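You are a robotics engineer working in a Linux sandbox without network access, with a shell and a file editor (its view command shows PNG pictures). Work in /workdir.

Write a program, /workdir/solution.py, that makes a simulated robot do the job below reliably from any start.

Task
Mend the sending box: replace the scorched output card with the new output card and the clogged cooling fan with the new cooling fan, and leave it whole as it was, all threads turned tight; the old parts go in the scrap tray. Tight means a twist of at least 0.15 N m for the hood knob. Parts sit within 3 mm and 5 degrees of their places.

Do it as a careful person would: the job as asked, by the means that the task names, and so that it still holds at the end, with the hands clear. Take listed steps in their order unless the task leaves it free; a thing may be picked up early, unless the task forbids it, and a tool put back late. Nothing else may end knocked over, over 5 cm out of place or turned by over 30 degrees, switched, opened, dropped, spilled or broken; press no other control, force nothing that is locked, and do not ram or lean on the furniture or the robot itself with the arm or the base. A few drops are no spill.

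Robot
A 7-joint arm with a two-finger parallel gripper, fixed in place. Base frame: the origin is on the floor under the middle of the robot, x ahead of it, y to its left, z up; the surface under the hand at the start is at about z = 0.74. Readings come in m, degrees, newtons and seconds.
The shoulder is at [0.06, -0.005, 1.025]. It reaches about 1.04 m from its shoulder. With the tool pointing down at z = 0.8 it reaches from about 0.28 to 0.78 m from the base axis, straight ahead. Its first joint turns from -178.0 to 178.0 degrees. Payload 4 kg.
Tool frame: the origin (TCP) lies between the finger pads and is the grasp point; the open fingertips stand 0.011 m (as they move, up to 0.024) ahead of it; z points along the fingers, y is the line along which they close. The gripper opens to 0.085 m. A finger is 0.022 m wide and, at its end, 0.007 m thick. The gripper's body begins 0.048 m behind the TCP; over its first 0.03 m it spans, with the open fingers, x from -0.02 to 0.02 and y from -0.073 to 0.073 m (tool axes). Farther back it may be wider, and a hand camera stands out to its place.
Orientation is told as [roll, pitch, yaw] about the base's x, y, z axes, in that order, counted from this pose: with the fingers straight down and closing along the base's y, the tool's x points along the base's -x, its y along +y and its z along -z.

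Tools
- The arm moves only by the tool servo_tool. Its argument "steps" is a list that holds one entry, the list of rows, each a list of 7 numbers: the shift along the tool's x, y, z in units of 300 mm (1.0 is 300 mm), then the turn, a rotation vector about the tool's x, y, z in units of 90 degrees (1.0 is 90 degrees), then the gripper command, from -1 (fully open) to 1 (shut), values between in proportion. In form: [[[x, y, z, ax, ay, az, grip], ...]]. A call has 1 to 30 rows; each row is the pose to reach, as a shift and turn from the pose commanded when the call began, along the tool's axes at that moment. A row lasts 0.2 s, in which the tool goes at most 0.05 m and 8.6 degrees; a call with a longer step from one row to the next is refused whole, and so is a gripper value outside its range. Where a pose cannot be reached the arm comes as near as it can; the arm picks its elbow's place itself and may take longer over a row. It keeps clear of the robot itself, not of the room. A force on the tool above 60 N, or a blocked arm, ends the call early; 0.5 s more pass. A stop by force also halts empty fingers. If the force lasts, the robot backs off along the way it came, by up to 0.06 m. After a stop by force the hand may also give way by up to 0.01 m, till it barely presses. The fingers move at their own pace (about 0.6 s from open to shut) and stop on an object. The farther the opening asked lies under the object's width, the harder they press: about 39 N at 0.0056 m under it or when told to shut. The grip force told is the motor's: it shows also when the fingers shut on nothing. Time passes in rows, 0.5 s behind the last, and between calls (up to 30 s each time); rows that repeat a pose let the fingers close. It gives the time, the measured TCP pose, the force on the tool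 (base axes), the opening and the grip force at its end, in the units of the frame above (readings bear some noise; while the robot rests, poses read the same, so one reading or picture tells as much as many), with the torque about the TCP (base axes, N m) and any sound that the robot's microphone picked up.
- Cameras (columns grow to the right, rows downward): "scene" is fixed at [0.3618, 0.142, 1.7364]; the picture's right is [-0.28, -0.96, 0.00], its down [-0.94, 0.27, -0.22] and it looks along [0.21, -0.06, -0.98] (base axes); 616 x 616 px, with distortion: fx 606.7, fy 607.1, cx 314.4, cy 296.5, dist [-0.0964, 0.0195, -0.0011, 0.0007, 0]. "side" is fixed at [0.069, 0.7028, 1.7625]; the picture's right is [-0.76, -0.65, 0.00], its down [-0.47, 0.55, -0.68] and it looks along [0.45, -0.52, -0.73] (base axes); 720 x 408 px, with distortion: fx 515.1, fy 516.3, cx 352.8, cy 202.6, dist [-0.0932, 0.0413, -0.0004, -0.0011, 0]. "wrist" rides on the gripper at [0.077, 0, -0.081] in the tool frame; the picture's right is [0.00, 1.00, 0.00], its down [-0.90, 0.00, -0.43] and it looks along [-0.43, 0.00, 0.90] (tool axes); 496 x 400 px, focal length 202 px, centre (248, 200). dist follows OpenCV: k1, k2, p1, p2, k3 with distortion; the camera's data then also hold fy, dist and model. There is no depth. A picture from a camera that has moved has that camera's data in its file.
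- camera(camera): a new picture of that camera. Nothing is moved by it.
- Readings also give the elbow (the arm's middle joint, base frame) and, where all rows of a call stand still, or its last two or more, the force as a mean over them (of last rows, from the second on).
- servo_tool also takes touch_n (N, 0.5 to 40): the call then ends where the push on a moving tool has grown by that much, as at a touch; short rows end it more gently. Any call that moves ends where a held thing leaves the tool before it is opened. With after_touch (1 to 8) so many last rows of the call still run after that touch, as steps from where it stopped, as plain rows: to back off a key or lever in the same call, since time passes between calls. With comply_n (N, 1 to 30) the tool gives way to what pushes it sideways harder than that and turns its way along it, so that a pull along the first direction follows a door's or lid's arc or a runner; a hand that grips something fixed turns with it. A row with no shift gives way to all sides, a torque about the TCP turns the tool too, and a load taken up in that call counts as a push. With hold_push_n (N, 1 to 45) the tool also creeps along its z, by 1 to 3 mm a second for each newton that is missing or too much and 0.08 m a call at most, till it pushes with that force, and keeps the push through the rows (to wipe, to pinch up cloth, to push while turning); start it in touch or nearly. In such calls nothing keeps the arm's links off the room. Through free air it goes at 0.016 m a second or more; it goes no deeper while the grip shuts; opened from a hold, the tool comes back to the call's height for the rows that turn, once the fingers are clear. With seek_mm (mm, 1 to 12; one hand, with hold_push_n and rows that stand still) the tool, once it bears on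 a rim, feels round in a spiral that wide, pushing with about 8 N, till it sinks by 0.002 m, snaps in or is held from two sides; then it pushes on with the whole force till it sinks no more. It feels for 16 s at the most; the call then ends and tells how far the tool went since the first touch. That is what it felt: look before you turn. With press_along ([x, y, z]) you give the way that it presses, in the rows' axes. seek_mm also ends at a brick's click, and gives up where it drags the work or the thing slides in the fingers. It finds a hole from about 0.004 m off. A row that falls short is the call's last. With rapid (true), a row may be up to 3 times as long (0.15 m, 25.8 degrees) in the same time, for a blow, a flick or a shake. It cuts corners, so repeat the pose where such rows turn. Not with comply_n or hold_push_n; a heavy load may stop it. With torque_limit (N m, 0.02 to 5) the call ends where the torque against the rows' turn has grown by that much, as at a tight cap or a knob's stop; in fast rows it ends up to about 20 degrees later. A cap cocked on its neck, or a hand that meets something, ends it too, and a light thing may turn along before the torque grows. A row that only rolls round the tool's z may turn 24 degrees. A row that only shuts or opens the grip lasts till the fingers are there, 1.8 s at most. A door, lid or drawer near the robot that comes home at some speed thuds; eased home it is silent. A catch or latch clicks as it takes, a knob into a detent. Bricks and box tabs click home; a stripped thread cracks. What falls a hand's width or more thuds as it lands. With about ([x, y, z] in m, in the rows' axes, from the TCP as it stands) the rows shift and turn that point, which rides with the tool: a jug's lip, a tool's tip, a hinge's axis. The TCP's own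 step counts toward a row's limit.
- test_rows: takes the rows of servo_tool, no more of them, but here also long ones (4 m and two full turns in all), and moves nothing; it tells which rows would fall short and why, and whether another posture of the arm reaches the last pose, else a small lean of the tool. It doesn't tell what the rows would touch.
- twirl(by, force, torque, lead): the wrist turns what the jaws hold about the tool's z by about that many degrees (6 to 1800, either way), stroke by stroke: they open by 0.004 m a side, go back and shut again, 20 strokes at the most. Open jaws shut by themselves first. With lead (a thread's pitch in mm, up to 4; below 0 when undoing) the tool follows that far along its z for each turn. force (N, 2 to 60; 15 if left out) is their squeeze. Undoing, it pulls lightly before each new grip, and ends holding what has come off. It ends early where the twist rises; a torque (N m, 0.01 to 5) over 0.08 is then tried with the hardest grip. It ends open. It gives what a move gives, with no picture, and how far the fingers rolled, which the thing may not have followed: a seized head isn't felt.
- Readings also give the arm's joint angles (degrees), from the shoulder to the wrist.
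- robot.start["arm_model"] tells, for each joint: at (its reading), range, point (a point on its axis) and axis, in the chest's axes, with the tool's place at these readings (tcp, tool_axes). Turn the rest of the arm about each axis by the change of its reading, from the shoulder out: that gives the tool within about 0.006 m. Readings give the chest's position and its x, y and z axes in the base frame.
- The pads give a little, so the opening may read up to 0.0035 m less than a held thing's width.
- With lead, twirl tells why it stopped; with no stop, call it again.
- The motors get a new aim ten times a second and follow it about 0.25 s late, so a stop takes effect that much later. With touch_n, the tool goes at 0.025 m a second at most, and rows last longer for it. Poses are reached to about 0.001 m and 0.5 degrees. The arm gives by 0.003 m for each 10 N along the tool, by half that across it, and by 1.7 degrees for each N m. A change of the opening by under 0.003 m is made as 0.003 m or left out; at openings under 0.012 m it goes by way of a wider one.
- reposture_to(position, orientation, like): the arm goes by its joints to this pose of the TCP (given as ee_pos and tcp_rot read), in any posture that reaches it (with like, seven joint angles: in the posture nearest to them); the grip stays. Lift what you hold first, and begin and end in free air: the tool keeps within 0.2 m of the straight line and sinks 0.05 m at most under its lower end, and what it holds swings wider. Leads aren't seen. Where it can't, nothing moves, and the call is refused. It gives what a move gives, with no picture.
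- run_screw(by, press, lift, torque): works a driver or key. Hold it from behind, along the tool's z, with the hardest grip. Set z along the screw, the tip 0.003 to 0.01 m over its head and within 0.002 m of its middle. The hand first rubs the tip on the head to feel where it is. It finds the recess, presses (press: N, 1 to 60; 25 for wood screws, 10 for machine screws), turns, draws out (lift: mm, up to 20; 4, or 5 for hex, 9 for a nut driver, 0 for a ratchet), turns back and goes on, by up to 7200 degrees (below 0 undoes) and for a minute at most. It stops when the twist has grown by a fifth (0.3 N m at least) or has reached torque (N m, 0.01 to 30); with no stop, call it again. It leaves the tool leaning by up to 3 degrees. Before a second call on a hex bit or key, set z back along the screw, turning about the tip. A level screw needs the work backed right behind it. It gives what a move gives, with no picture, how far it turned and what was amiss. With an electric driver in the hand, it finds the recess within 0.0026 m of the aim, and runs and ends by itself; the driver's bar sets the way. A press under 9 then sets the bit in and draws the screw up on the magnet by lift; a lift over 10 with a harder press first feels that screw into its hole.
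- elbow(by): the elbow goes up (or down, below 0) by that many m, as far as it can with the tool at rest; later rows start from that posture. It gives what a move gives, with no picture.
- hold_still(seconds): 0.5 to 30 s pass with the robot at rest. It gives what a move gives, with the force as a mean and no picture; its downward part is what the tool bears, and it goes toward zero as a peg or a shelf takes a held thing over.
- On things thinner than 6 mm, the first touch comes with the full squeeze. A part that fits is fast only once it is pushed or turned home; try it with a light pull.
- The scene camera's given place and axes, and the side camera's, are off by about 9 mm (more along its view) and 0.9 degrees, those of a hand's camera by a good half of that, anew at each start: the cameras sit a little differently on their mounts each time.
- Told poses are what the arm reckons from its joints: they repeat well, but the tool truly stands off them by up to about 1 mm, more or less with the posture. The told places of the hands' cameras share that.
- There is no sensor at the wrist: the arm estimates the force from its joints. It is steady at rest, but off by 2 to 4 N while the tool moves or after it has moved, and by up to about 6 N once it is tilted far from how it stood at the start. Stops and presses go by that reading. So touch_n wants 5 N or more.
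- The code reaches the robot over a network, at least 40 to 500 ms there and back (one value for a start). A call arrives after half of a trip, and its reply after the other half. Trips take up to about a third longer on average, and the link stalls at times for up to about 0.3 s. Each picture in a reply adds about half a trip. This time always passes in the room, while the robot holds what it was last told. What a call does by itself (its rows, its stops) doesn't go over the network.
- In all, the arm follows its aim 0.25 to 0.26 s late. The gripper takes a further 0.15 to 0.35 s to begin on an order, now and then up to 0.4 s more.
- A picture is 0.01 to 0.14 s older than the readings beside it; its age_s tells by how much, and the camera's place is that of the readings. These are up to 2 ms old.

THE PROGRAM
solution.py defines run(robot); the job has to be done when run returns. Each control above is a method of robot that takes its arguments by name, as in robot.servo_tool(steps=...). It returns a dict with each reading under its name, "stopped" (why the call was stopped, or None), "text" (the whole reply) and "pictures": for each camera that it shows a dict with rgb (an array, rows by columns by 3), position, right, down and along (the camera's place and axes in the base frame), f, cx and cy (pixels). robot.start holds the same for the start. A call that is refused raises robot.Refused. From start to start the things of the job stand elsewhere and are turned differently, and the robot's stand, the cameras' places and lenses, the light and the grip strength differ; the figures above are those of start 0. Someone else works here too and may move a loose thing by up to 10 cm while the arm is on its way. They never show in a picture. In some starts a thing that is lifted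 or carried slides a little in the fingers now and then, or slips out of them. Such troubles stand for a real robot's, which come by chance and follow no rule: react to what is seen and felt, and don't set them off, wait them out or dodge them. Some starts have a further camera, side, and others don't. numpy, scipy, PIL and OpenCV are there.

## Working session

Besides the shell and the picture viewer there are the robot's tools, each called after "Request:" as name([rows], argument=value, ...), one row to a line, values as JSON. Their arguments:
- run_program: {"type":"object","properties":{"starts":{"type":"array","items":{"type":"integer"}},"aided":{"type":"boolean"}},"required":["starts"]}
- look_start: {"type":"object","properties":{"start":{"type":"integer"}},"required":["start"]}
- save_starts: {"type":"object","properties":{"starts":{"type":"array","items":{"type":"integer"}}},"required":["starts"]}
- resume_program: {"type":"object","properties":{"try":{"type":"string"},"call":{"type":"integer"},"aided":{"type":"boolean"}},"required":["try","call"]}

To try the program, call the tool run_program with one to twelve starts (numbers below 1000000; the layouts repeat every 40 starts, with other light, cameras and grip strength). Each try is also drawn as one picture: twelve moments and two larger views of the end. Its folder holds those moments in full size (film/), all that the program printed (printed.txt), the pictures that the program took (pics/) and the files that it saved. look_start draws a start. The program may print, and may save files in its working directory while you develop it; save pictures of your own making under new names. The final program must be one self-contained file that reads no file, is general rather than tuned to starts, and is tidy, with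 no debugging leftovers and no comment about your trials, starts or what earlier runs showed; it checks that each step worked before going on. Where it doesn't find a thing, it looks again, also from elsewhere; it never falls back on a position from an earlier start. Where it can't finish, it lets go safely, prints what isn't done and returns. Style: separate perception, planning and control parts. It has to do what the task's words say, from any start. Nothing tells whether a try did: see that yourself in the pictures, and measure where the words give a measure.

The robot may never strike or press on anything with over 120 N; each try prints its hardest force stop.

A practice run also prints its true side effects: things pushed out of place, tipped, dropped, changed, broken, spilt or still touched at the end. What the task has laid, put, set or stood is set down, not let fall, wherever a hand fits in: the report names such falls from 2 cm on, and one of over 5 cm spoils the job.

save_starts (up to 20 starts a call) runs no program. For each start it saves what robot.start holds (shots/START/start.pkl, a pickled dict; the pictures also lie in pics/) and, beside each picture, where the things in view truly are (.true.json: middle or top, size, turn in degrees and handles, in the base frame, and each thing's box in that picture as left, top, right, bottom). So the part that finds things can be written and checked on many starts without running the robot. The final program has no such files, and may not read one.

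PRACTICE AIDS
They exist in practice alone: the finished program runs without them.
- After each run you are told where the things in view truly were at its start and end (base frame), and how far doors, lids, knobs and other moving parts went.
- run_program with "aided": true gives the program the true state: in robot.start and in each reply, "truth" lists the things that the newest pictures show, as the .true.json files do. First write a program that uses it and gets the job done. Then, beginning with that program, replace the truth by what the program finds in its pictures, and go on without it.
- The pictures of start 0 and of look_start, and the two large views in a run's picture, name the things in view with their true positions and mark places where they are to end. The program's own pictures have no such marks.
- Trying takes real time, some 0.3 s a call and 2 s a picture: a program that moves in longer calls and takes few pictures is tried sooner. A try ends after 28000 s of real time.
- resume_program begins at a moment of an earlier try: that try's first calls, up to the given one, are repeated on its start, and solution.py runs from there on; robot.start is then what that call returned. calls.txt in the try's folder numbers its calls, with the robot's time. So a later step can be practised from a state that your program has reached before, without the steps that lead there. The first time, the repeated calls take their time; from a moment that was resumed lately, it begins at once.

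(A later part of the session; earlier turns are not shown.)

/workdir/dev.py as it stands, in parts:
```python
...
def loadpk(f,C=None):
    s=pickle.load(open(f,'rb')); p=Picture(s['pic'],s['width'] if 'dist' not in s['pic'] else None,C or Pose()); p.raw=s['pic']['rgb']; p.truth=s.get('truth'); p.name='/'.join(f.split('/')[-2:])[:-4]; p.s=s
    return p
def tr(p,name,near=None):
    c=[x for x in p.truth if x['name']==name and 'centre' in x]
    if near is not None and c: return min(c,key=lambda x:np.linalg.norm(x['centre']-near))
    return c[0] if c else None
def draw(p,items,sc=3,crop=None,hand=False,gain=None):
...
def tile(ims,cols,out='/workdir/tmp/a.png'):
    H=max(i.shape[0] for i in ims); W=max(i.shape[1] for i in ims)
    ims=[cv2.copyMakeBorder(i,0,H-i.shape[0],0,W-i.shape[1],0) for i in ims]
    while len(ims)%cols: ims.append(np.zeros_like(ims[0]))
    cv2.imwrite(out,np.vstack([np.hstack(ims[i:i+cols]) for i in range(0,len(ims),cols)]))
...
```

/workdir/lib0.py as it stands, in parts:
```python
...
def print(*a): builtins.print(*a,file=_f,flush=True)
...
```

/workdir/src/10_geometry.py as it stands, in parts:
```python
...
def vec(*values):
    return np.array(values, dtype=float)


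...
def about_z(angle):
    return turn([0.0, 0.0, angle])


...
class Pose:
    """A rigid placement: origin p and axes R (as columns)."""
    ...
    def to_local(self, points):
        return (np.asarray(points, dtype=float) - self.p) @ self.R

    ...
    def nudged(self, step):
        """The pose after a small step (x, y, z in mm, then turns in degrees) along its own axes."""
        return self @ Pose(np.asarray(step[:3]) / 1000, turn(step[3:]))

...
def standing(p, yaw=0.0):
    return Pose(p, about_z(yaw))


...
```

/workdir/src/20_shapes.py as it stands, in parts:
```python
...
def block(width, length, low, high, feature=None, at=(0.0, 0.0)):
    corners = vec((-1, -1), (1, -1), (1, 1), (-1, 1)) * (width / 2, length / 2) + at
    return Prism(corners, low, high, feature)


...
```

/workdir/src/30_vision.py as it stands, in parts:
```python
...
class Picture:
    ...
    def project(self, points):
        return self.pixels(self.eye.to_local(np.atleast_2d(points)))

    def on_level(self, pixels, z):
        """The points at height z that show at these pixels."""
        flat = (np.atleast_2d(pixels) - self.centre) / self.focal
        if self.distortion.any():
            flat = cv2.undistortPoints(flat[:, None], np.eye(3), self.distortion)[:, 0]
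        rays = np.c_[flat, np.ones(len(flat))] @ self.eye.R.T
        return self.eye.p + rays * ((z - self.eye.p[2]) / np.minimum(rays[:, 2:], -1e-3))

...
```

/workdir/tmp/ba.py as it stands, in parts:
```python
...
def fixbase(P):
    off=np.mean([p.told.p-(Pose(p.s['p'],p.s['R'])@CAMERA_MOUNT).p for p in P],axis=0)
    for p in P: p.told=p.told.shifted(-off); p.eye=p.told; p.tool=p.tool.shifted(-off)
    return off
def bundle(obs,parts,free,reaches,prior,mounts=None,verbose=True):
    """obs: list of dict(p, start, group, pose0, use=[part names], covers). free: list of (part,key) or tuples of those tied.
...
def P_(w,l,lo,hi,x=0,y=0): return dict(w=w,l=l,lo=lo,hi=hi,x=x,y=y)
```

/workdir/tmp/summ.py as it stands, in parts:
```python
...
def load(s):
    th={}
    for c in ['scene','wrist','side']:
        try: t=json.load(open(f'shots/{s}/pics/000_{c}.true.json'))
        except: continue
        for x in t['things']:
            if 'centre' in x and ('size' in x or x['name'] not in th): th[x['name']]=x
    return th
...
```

View /workdir/tmp/a.png

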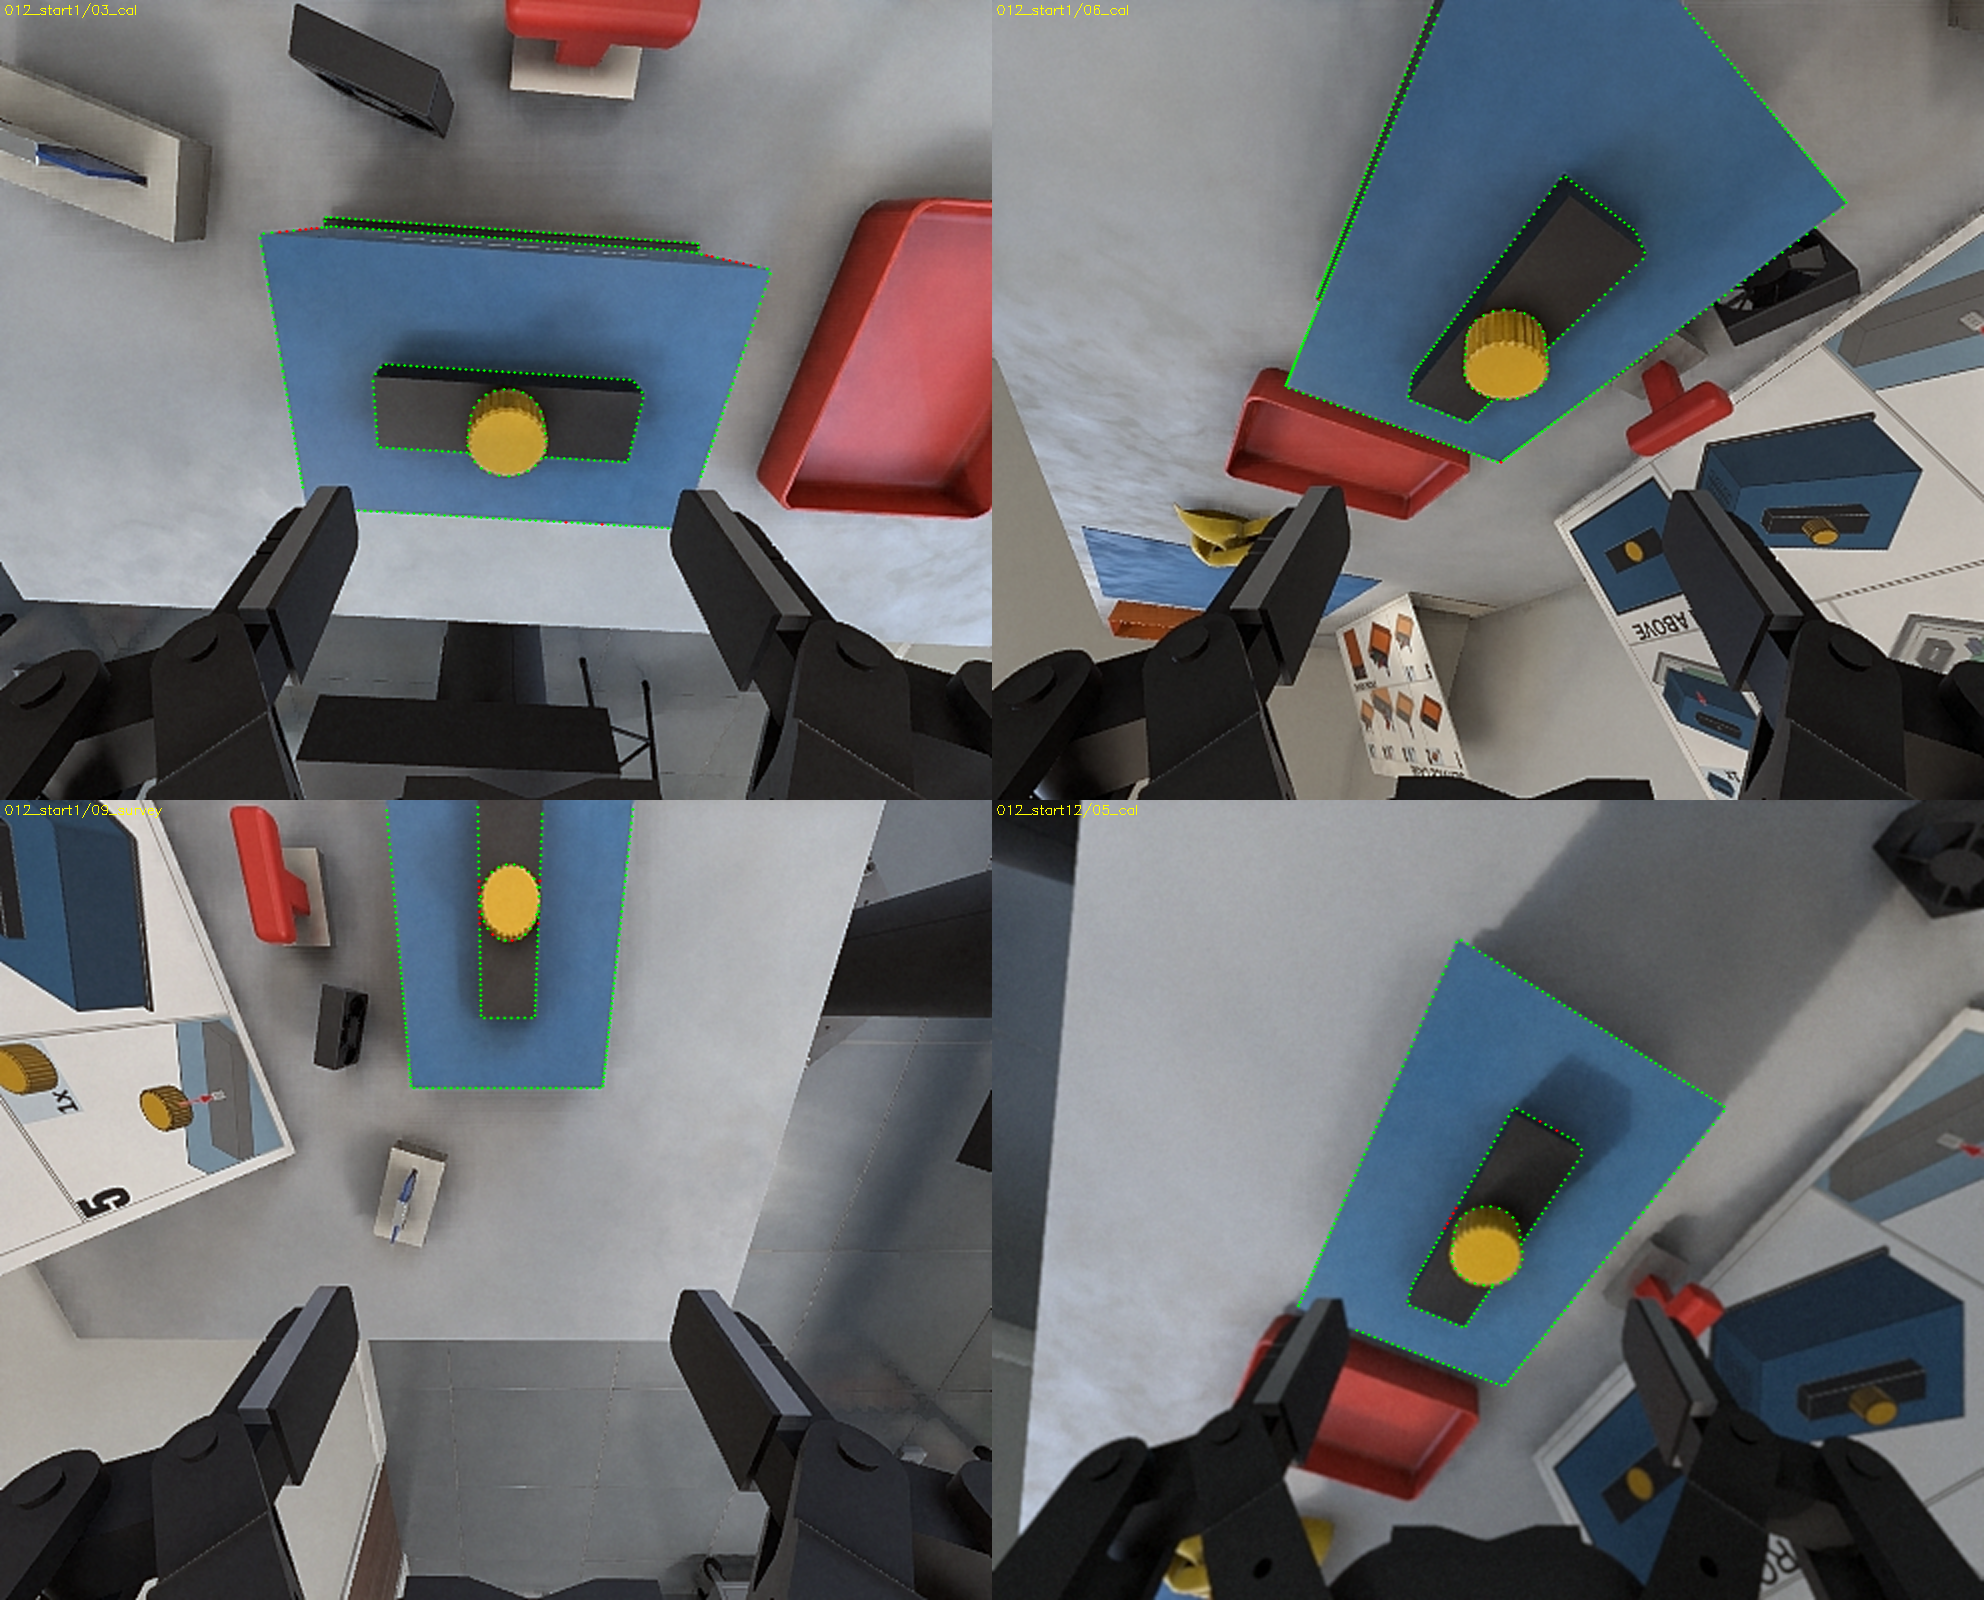

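```bash
cd /workdir && cat > tmp/t4.py <<'EOF'
exec(open('/workdir/tmp/ba.py').read())
FEATURES['notblue']=-FEATURES['blue']; FEATURES['notgreen']=-FEATURES['green']
parts={'plate':('b','dark',P_(128,188,0,5)),'hood':('b','blue',P_(120,180,7,73)),'bar':('b','notblue',P_(30,100,73,87)),'knob':('c','yellow',P_(27.6,28,87,103))}
obs=[]; ALL={}
for s in (1,9,11,12):
    P=[loadpk(f) for f in sorted(glob.glob(f'runs/012_start{s}/*.pkl')) if 'scene' not in f]; fixbase(P); ALL[s]=P
    h=tr(P[0],'sending box hood'); B=standing([*h['centre'][:2],0.74],h['yaw']+90)
    for p in P:
        if p.name.endswith(('cal','survey')): obs.append(dict(p=p,start=s,group=s,pose0=B,use=list(parts)))
pr=dict(mount=[6,6,6,1,1,1],group=[3,3,2,0.1,0.1,2],pic=[0.15,0.15,0.15])
X,idx,D=bundle(obs,parts,[],[20,12,8,4,3,2,2],pr)
mounts={s:Pose().nudged(X[idx['m',s]]) for s in ALL}; boxes={o['start']:o['pose0'].nudged(X[idx['g',o['start']]]) for o in obs}
for s in mounts: print(s,'mount',X[idx['m',s]],'box',X[idx['g',s]])
pickle.dump({s:(X[idx['m',s]],boxes[s].p,boxes[s].R) for s in ALL},open('tmp/cal.pkl','wb'))
p=[p for p in ALL[1] if p.name.endswith('21_open')][0]; p.eye=p.told@mounts[1]
for nm,z,px in [('pcb',.752,[(405,187),(624,187),(421,388),(598,388)]),('deck',.752,[(392,181),(636,181),(421,484),(596,484)]),('caps',.764,[(437,409),(461,409),(559,410),(583,410)]),('socket',.752,[(461,440),(558,440)])]:
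    print(nm,boxes[1].to_local(p.on_level((np.array(px)+0.5)/2-0.5,z))[:,:2].round(4).tolist())
EOF
python3 tmp/t4.py;  python3 - <<'EOF'
import cv2,pickle,numpy as np,glob
fs=['a3','a5','a7','a9']
ims=[]
for f in ['/workdir/runs/005_start0/%s.pkl'%x for x in ('a9','a10')]+['/workdir/runs/007_start0/%s.pkl'%x for x in ('d7','d8','d9','d10')]:
    im=pickle.load(open(f,'rb'))['pic']['rgb'][40:300,88:408,::-1]
    im=np.clip((im/255.)**0.8*255,0,255).astype(np.uint8)
    ims.append(cv2.resize(im,None,fx=2,fy=2,interpolation=cv2.INTER_CUBIC))
cv2.imwrite('/workdir/tmp/a.png',np.vstack([np.hstack(ims[:3]),np.hstack(ims[3:])]))
EOF
```

```text
plate 747 supp 1.00 rms 0.27 | hood 6914 supp 0.99 rms 0.23 | bar 3107 supp 0.85 rms 0.33 | knob 1045 supp 0.97 rms 0.37 | 
1 mount [-3.856 -0.74   9.272  0.148 -0.582 -0.351] box [-0.462  1.184 -0.891  0.076  0.048 -0.025]
9 mount [ 0.518 -2.068 -1.596  0.044  0.296  0.13 ] box [ 0.673 -0.717 -0.347 -0.145 -0.082 -0.02 ]
11 mount [-2.219 -1.328 -3.387 -0.031 -0.275 -0.022] box [-0.369  0.053 -0.713 -0.017 -0.026 -0.043]
12 mount [-0.099 -7.697 -7.457 -0.174  0.31  -0.011] box [ 0.428  0.534  0.095 -0.015 -0.068 -0.028]
pcb [[-0.0497, 0.0822], [0.0507, 0.0824], [-0.0501, -0.0189], [0.0499, -0.0179]]
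deck [[-0.0555, 0.0846], [0.0558, 0.0848], [-0.0552, -0.0859], [0.056, -0.0842]]
caps [[-0.0397, -0.0261], [-0.0265, -0.0259], [0.0271, -0.026], [0.0401, -0.0258]]
socket [[-0.0285, -0.0529], [0.0298, -0.0522]]
```

View /workdir/tmp/a.png

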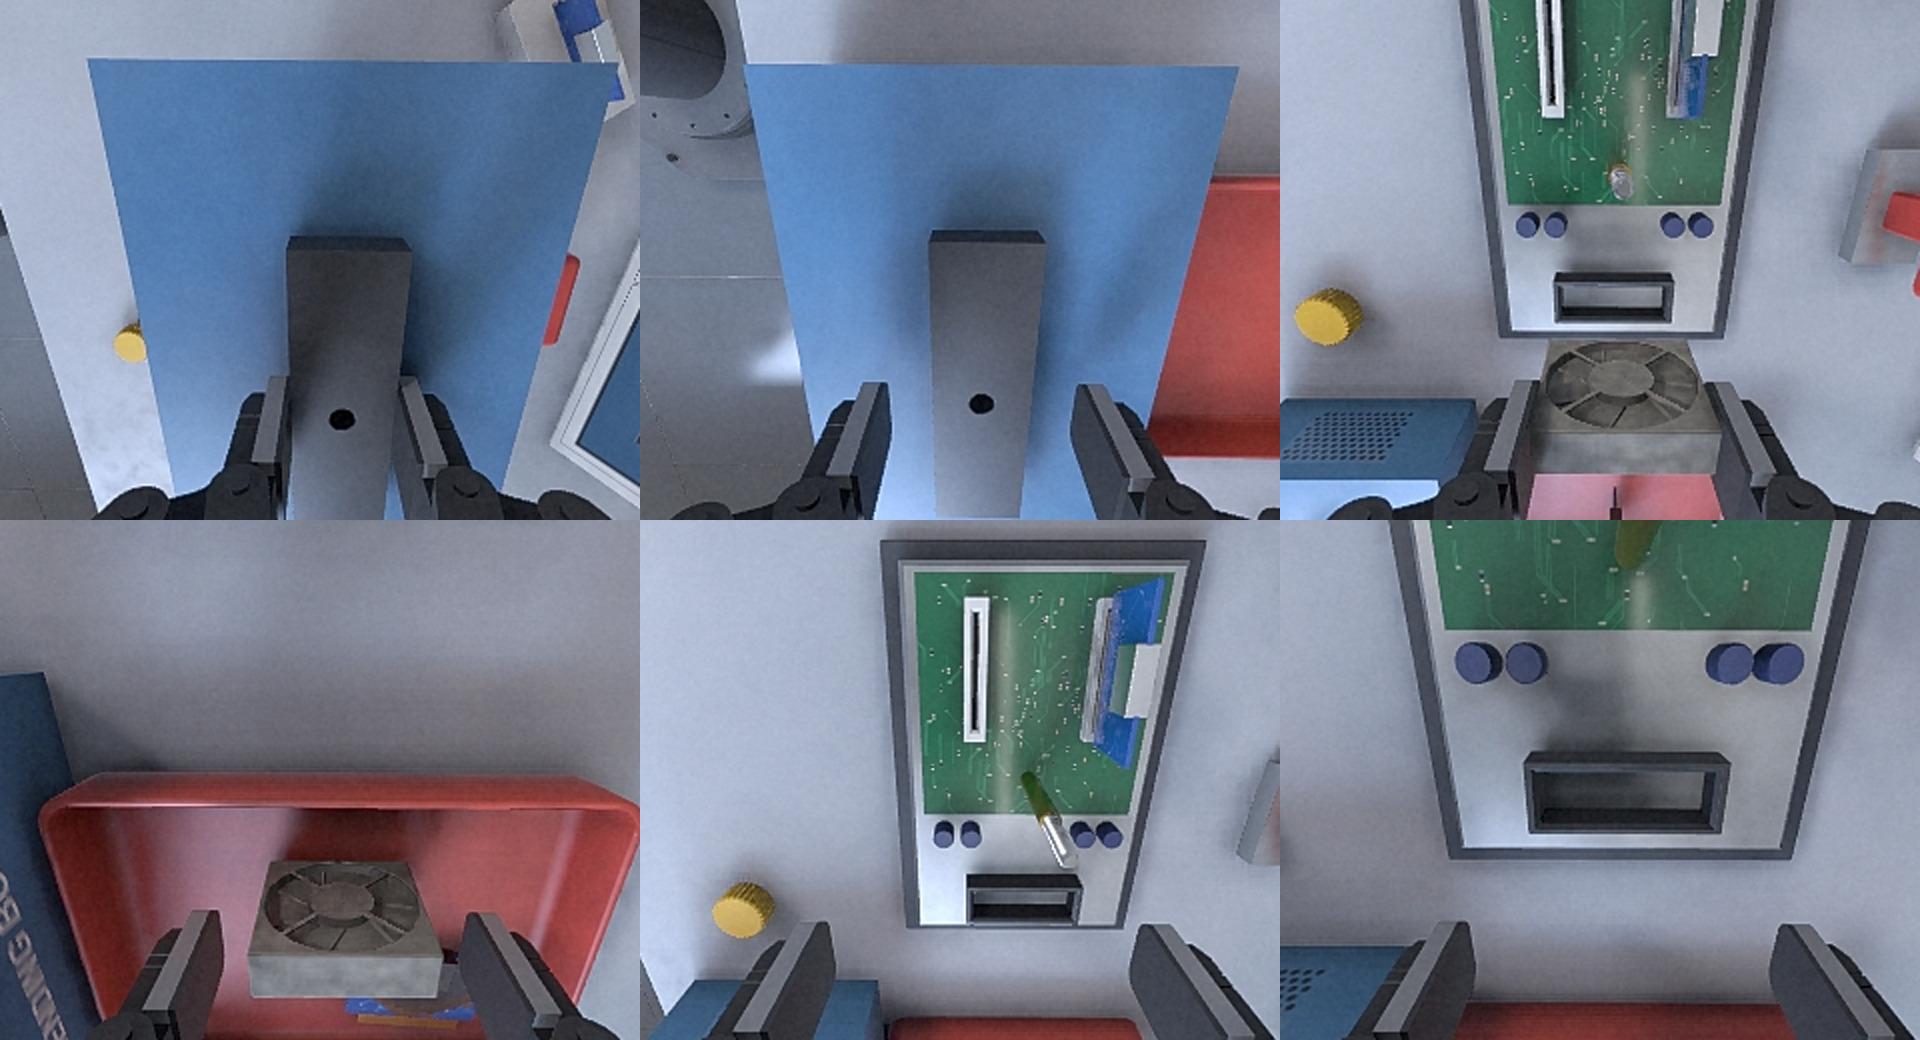

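```bash
cd /workdir && cat >> tmp/ba.py <<'EOF'
FEATURES['notblue']=-FEATURES['blue']; FEATURES['notgreen']=-FEATURES['green']
def loadall():
    cal=pickle.load(open('/workdir/tmp/cal.pkl','rb')); ALL={}; mounts={}; boxes={}
    for s in cal:
        P=[loadpk(f) for f in sorted(glob.glob(f'/workdir/runs/012_start{s}/*.pkl')) if 'scene' not in f]; fixbase(P); ALL[s]=P
        mounts[s]=Pose().nudged(cal[s][0]); boxes[s]=Pose(*cal[s][1:])
        for p in P: p.eye=p.told@mounts[s]
    return ALL,mounts,boxes
EOF
cat > tmp/t5.py <<'EOF'
exec(open('/workdir/tmp/ba.py').read())
ALL,mounts,boxes=loadall()
parts={'plate':('b','dark',P_(128,188,0,5)),'deck':('b','bright',P_(113,173,5,14)),'pcb':('b','green',P_(100,100,14,15.5,0,32)),
 'slot':('b','bright',P_(9,64,15.5,23,-26,46)),'slot2':('b',None,P_(9,64,15.5,23,26,46)),'socket':('b','dark',P_(57,22,14,28,0,-62)),'post':('c',None,P_(7,7,14,96)),
 'card':('b',None,P_(8,56,16,61,26,46)),'old':('b',None,P_(8,56,16,61,-26,46)),'fan':('b',None,P_(50,15,15,65,0,-62))}
obs=[]
for s in ALL:
    for p in ALL[s]:
        n=p.name.split('_')[-1]; k=int(p.name.split('/')[1][:2]); use=['plate','deck','pcb','slot','slot2','socket','post','card']; cov=[]
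        if n in('open','oldcard','cardin','oldfan'): use+=['old','fan']
        elif n in('oldcardheld','cardover'): use+=['fan']; cov=[([block(0.056,0.008,0.01,0.056)],p.tool)]
        elif n in('oldfanheld','fanover'): use+=['old']; cov=[([block(0.017,0.052,0.0,0.056)],p.tool)]
        else: continue
        obs.append(dict(p=p,start=s,group=(s,k>25,k>33),pose0=boxes[s],use=use,covers=cov))
pr=dict(mount=[.1,.1,.1,.02,.02,.02],group=[2,2,0.05,0.02,0.02,2],pic=[0.2,0.2,0.2])
X,idx,D=bundle(obs,parts,['plate.w','plate.l','plate.hi=deck.lo','deck.w','deck.l','deck.hi=pcb.lo=socket.lo','pcb.w','pcb.l','pcb.y','pcb.hi=slot.lo','slot.w','slot.l','slot.x','slot.y','slot.hi','socket.w','socket.l','socket.y','socket.hi'],[6,5,4,3,2,2,1.5,1.5],pr,mounts)
for k in idx:
    if k[0]=='g': print(k,X[idx[k]])
tile([draw(o['p'],[(o['shape'],o['pose'])],3,(120,40,380,290)) for o in (obs[0],obs[1],obs[3],obs[7],obs[-1],obs[-3])],3)
EOF
time python3 tmp/t5.py
```

```text
plate.w 127.67 +-0.14 | plate.l 187.67 +-0.19 | plate.hi=deck.lo 6.39 +-0.20 | deck.w 108.65 +-0.12 | deck.l 168.52 +-0.17 | deck.hi=pcb.lo=socket.lo 14.97 +-0.18 | pcb.w 99.33 +-0.11 | pcb.l 99.59 +-0.11 | pcb.y 32.09 +-0.04 | pcb.hi=slot.lo 14.60 +-0.20 | slot.w 9.23 +-0.10 | slot.l 54.54 +-0.34 | slot.x -26.09 +-0.05 | slot.y 46.01 +-0.17 | slot.hi 23.14 +-2.47 | socket.w 57.72 +-0.11 | socket.l 21.90 +-0.09 | socket.y -62.22 +-0.07 | socket.hi 28.57 +-0.30 | 
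plate 5441 supp 1.00 rms 0.19 | deck 4927 supp 0.74 rms 0.36 | pcb 3176 supp 0.98 rms 0.31 | slot 478 supp 0.93 rms 0.28 | socket 1032 supp 0.99 rms 0.23 | 
('g', (1, False, False)) [-0.249 -0.208 -0.001  0.004 -0.     0.045]
('g', (1, True, False)) [-0.227 -0.315  0.001  0.    -0.     0.211]
('g', (1, True, True)) [-0.073 -0.185  0.012  0.001 -0.001  0.183]
('g', (9, False, False)) [ 0.047 -0.233  0.005 -0.002  0.001  0.094]
('g', (9, True, False)) [-0.489 -0.406  0.01  -0.002  0.001  0.445]
('g', (9, True, True)) [-0.61  -0.15  -0.007 -0.002  0.002  0.423]
('g', (11, False, False)) [-0.067 -0.12   0.002  0.     0.002  0.045]
('g', (11, True, False)) [-0.396 -0.037  0.007  0.001  0.001  0.172]
('g', (11, True, True)) [-0.308  0.285 -0.003  0.002 -0.     0.298]
('g', (12, False, False)) [-0.323  0.171  0.006  0.002  0.003  0.093]
('g', (12, True, False)) [-0.748 -0.205 -0.001 -0.003  0.003  0.522]
('g', (12, True, True)) [-0.89   0.383 -0.001  0.     0.001  0.433]
real	0m10.023s
user	0m9.504s
sys	0m0.422s
```

View /workdir/tmp/a.png

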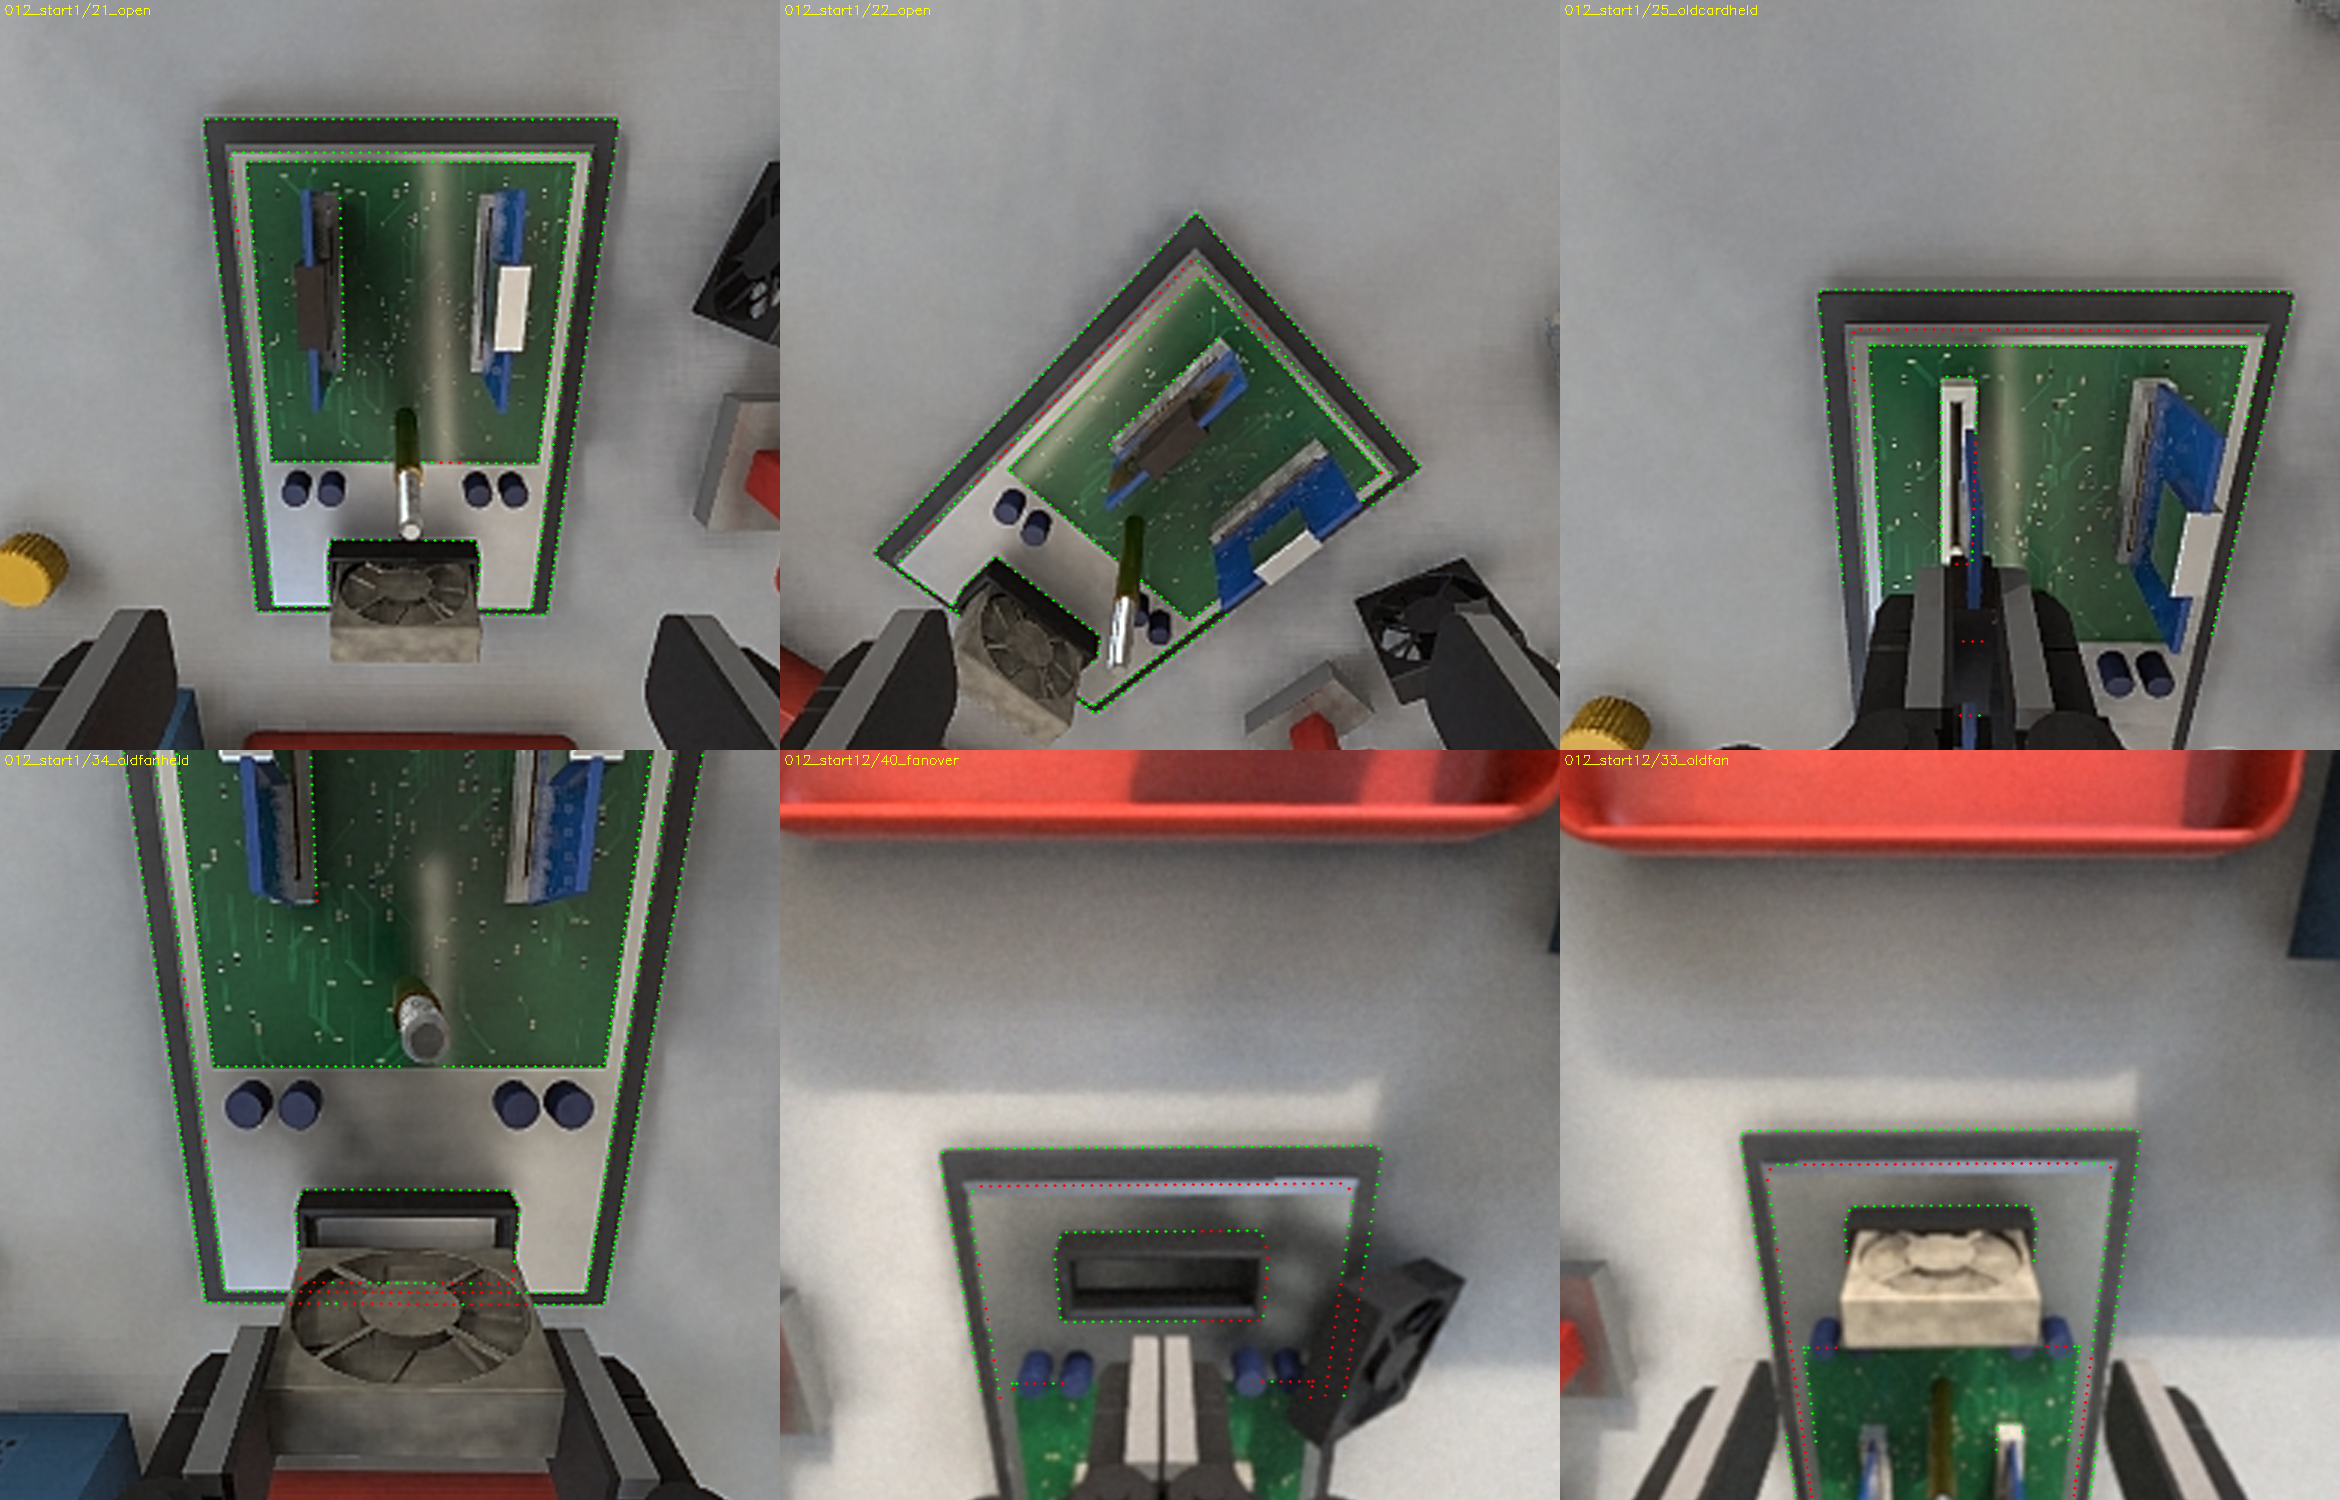

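```bash
cd /workdir
cat > tmp/t6.py <<'EOF'
exec(open('/workdir/tmp/ba.py').read())
ALL,mounts,boxes=loadall()
ims=[]
for s in ALL:
    for p in ALL[s]:
        n=p.name.split('/')[1]
        if n in('14_card','11_fan','26_tray','13_card'):
            t=tr(p,{'card':'output card','fan':'cooling fan','tray':'scorched output card'}[n[3:]])
            if t is None: continue
            c=p.project(vec(*t['centre']))[0].astype(int); c=np.clip(c,60,p.size-60).astype(int)
            ims.append(draw(p,[],4,(c[0]-60,c[1]-55,c[0]+60,c[1]+55)))
tile(ims,4)
EOF
python3 tmp/t6.py
```

```text
(no output)
```

View /workdir/tmp/a.png

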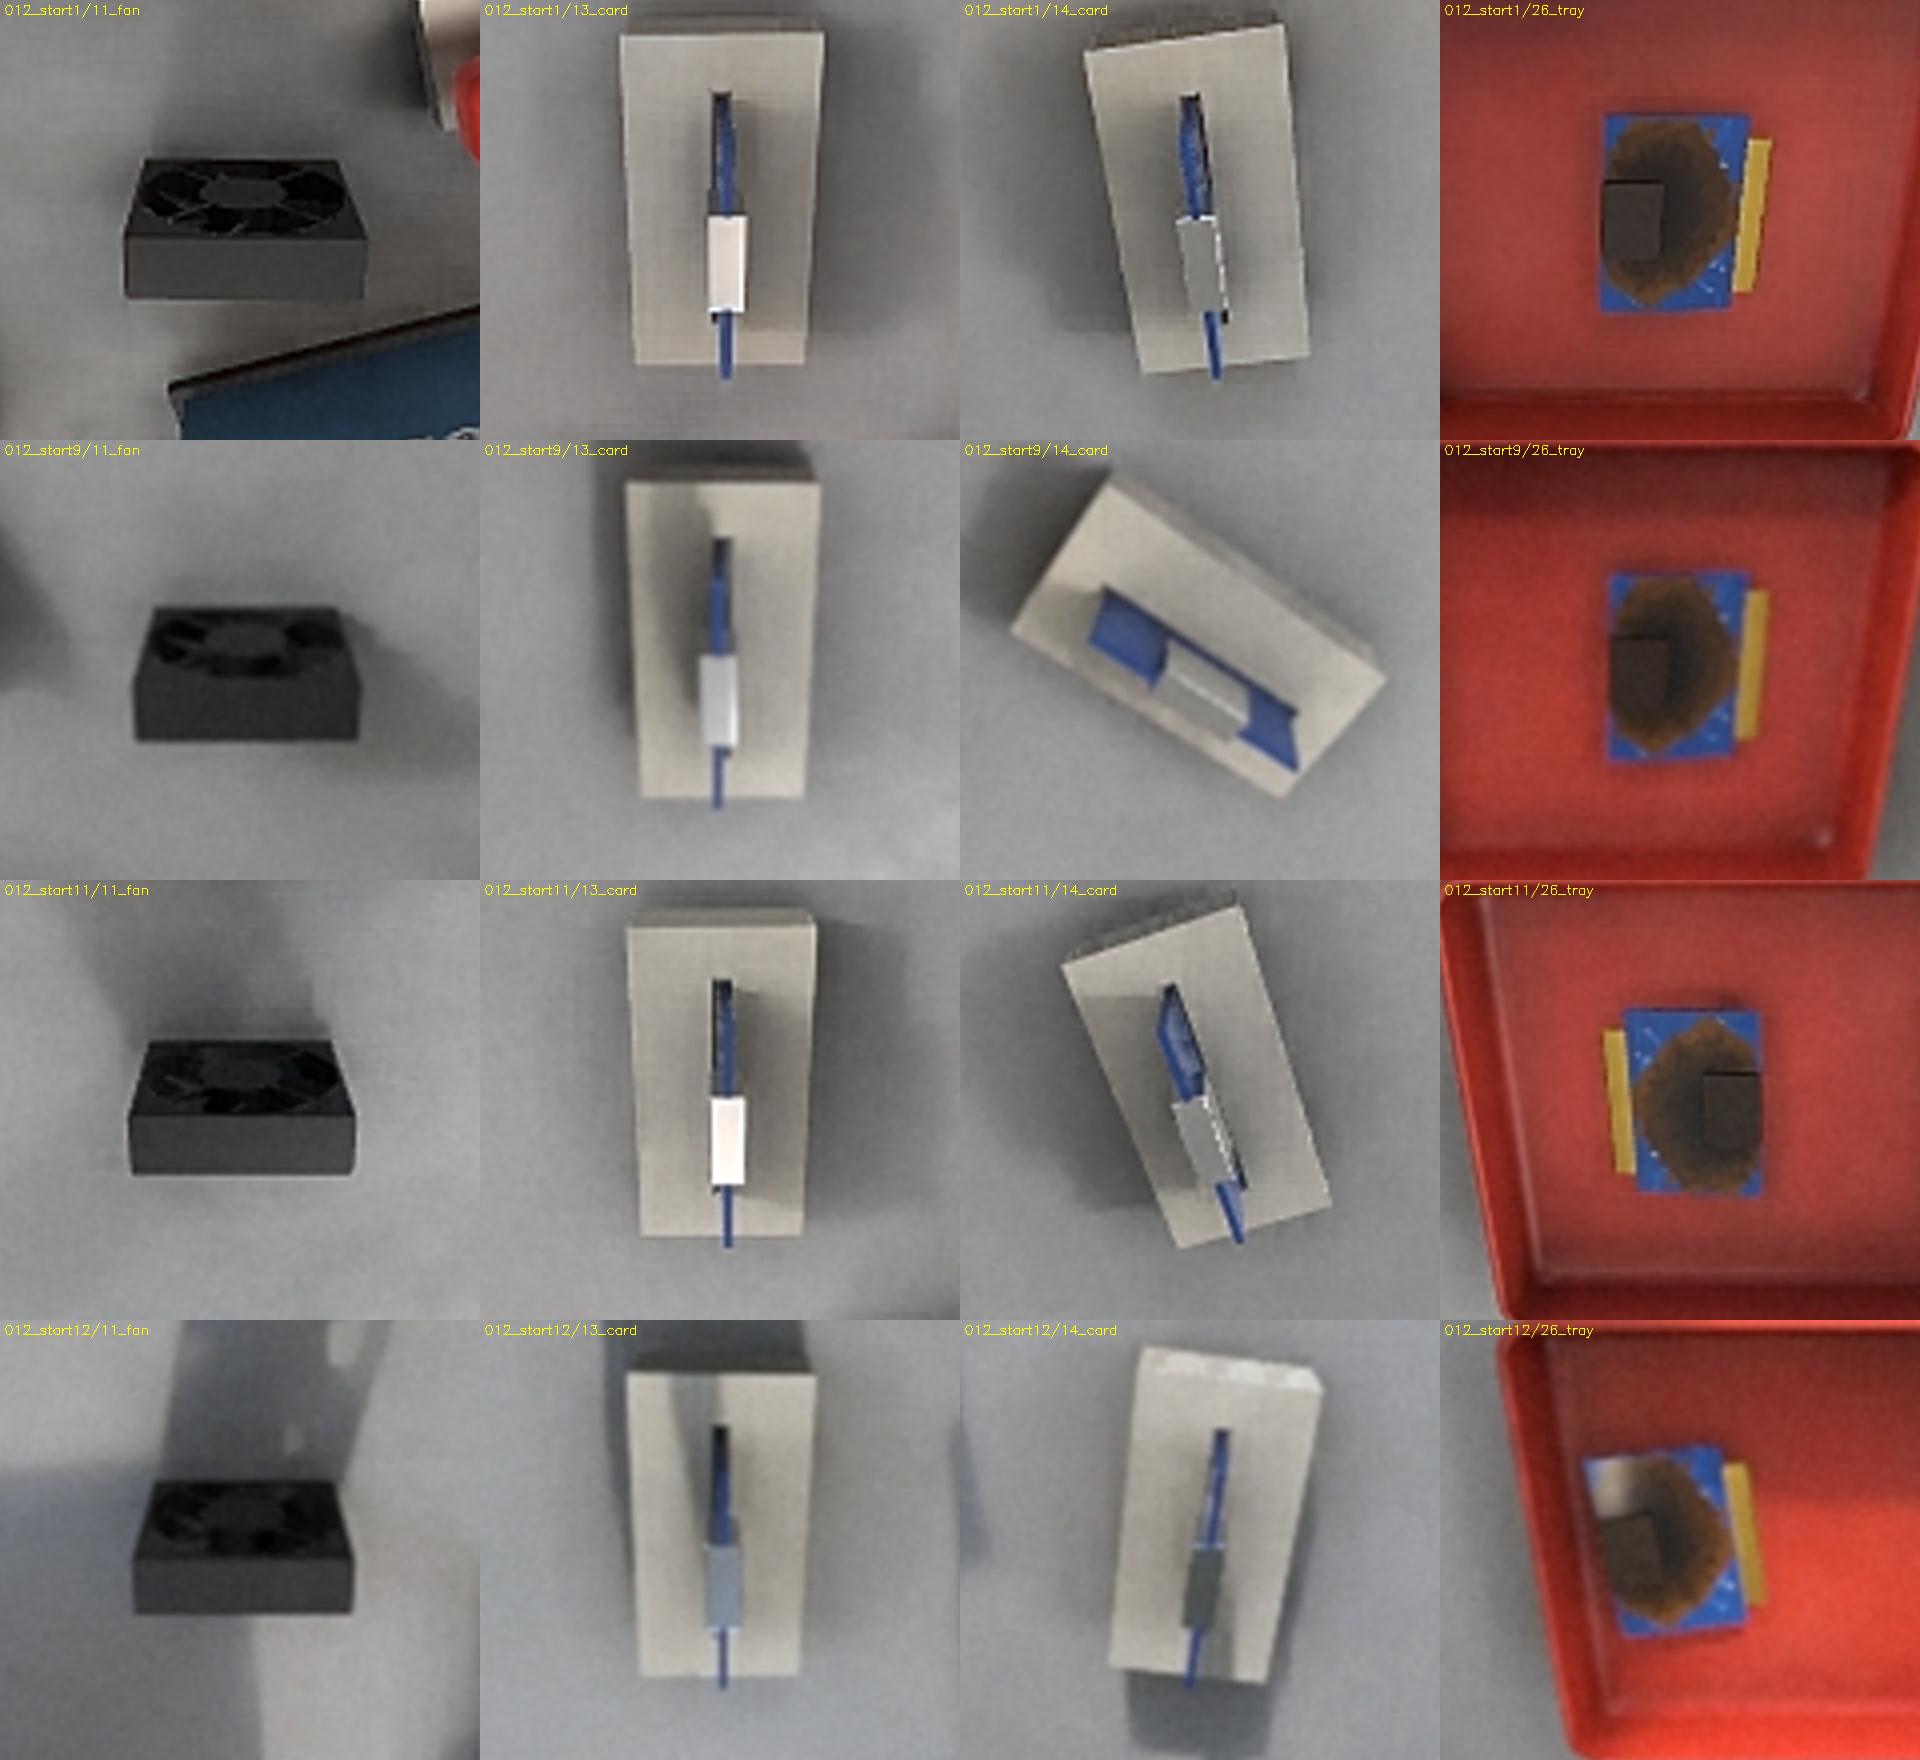

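```bash
cd /workdir && cat > tmp/t6.py <<'EOF'
exec(open('/workdir/tmp/ba.py').read())
ALL,mounts,boxes=loadall()
ims=[]
for s in ALL:
    for p in ALL[s]:
        n=p.name.split('_')[-1]
        if n in('oldfanheld','fanpre','fanheld','fanover') :
            nm='clogged cooling fan' if n=='oldfanheld' else 'cooling fan'
            t=tr(p,nm)
            if t is None or (n=='fanheld' and p.name.split('/')[1].startswith('39')): continue
            c=p.project(vec(*t['centre']))[0].astype(int); c=np.clip(c,60,p.size-60).astype(int)
            side=np.sign((p.eye.p-t['centre'])@about_z(t['yaw'])[:,0])
            p.name=p.name[4:]+' yaw %d side %d'%(t['yaw'],side)
            if n!='oldfanheld': p.rgb=np.sqrt(p.rgb)*1.6
            ims.append(draw(p,[],4,(c[0]-60,c[1]-40,c[0]+60,c[1]+40)))
tile(ims,4)
EOF
python3 tmp/t6.py; tail -n 12 runs/012_start1[12]/printed.txt | cut -c1-400
```

```text
==> runs/012_start11/printed.txt <==

==> runs/012_start12/printed.txt <==
```

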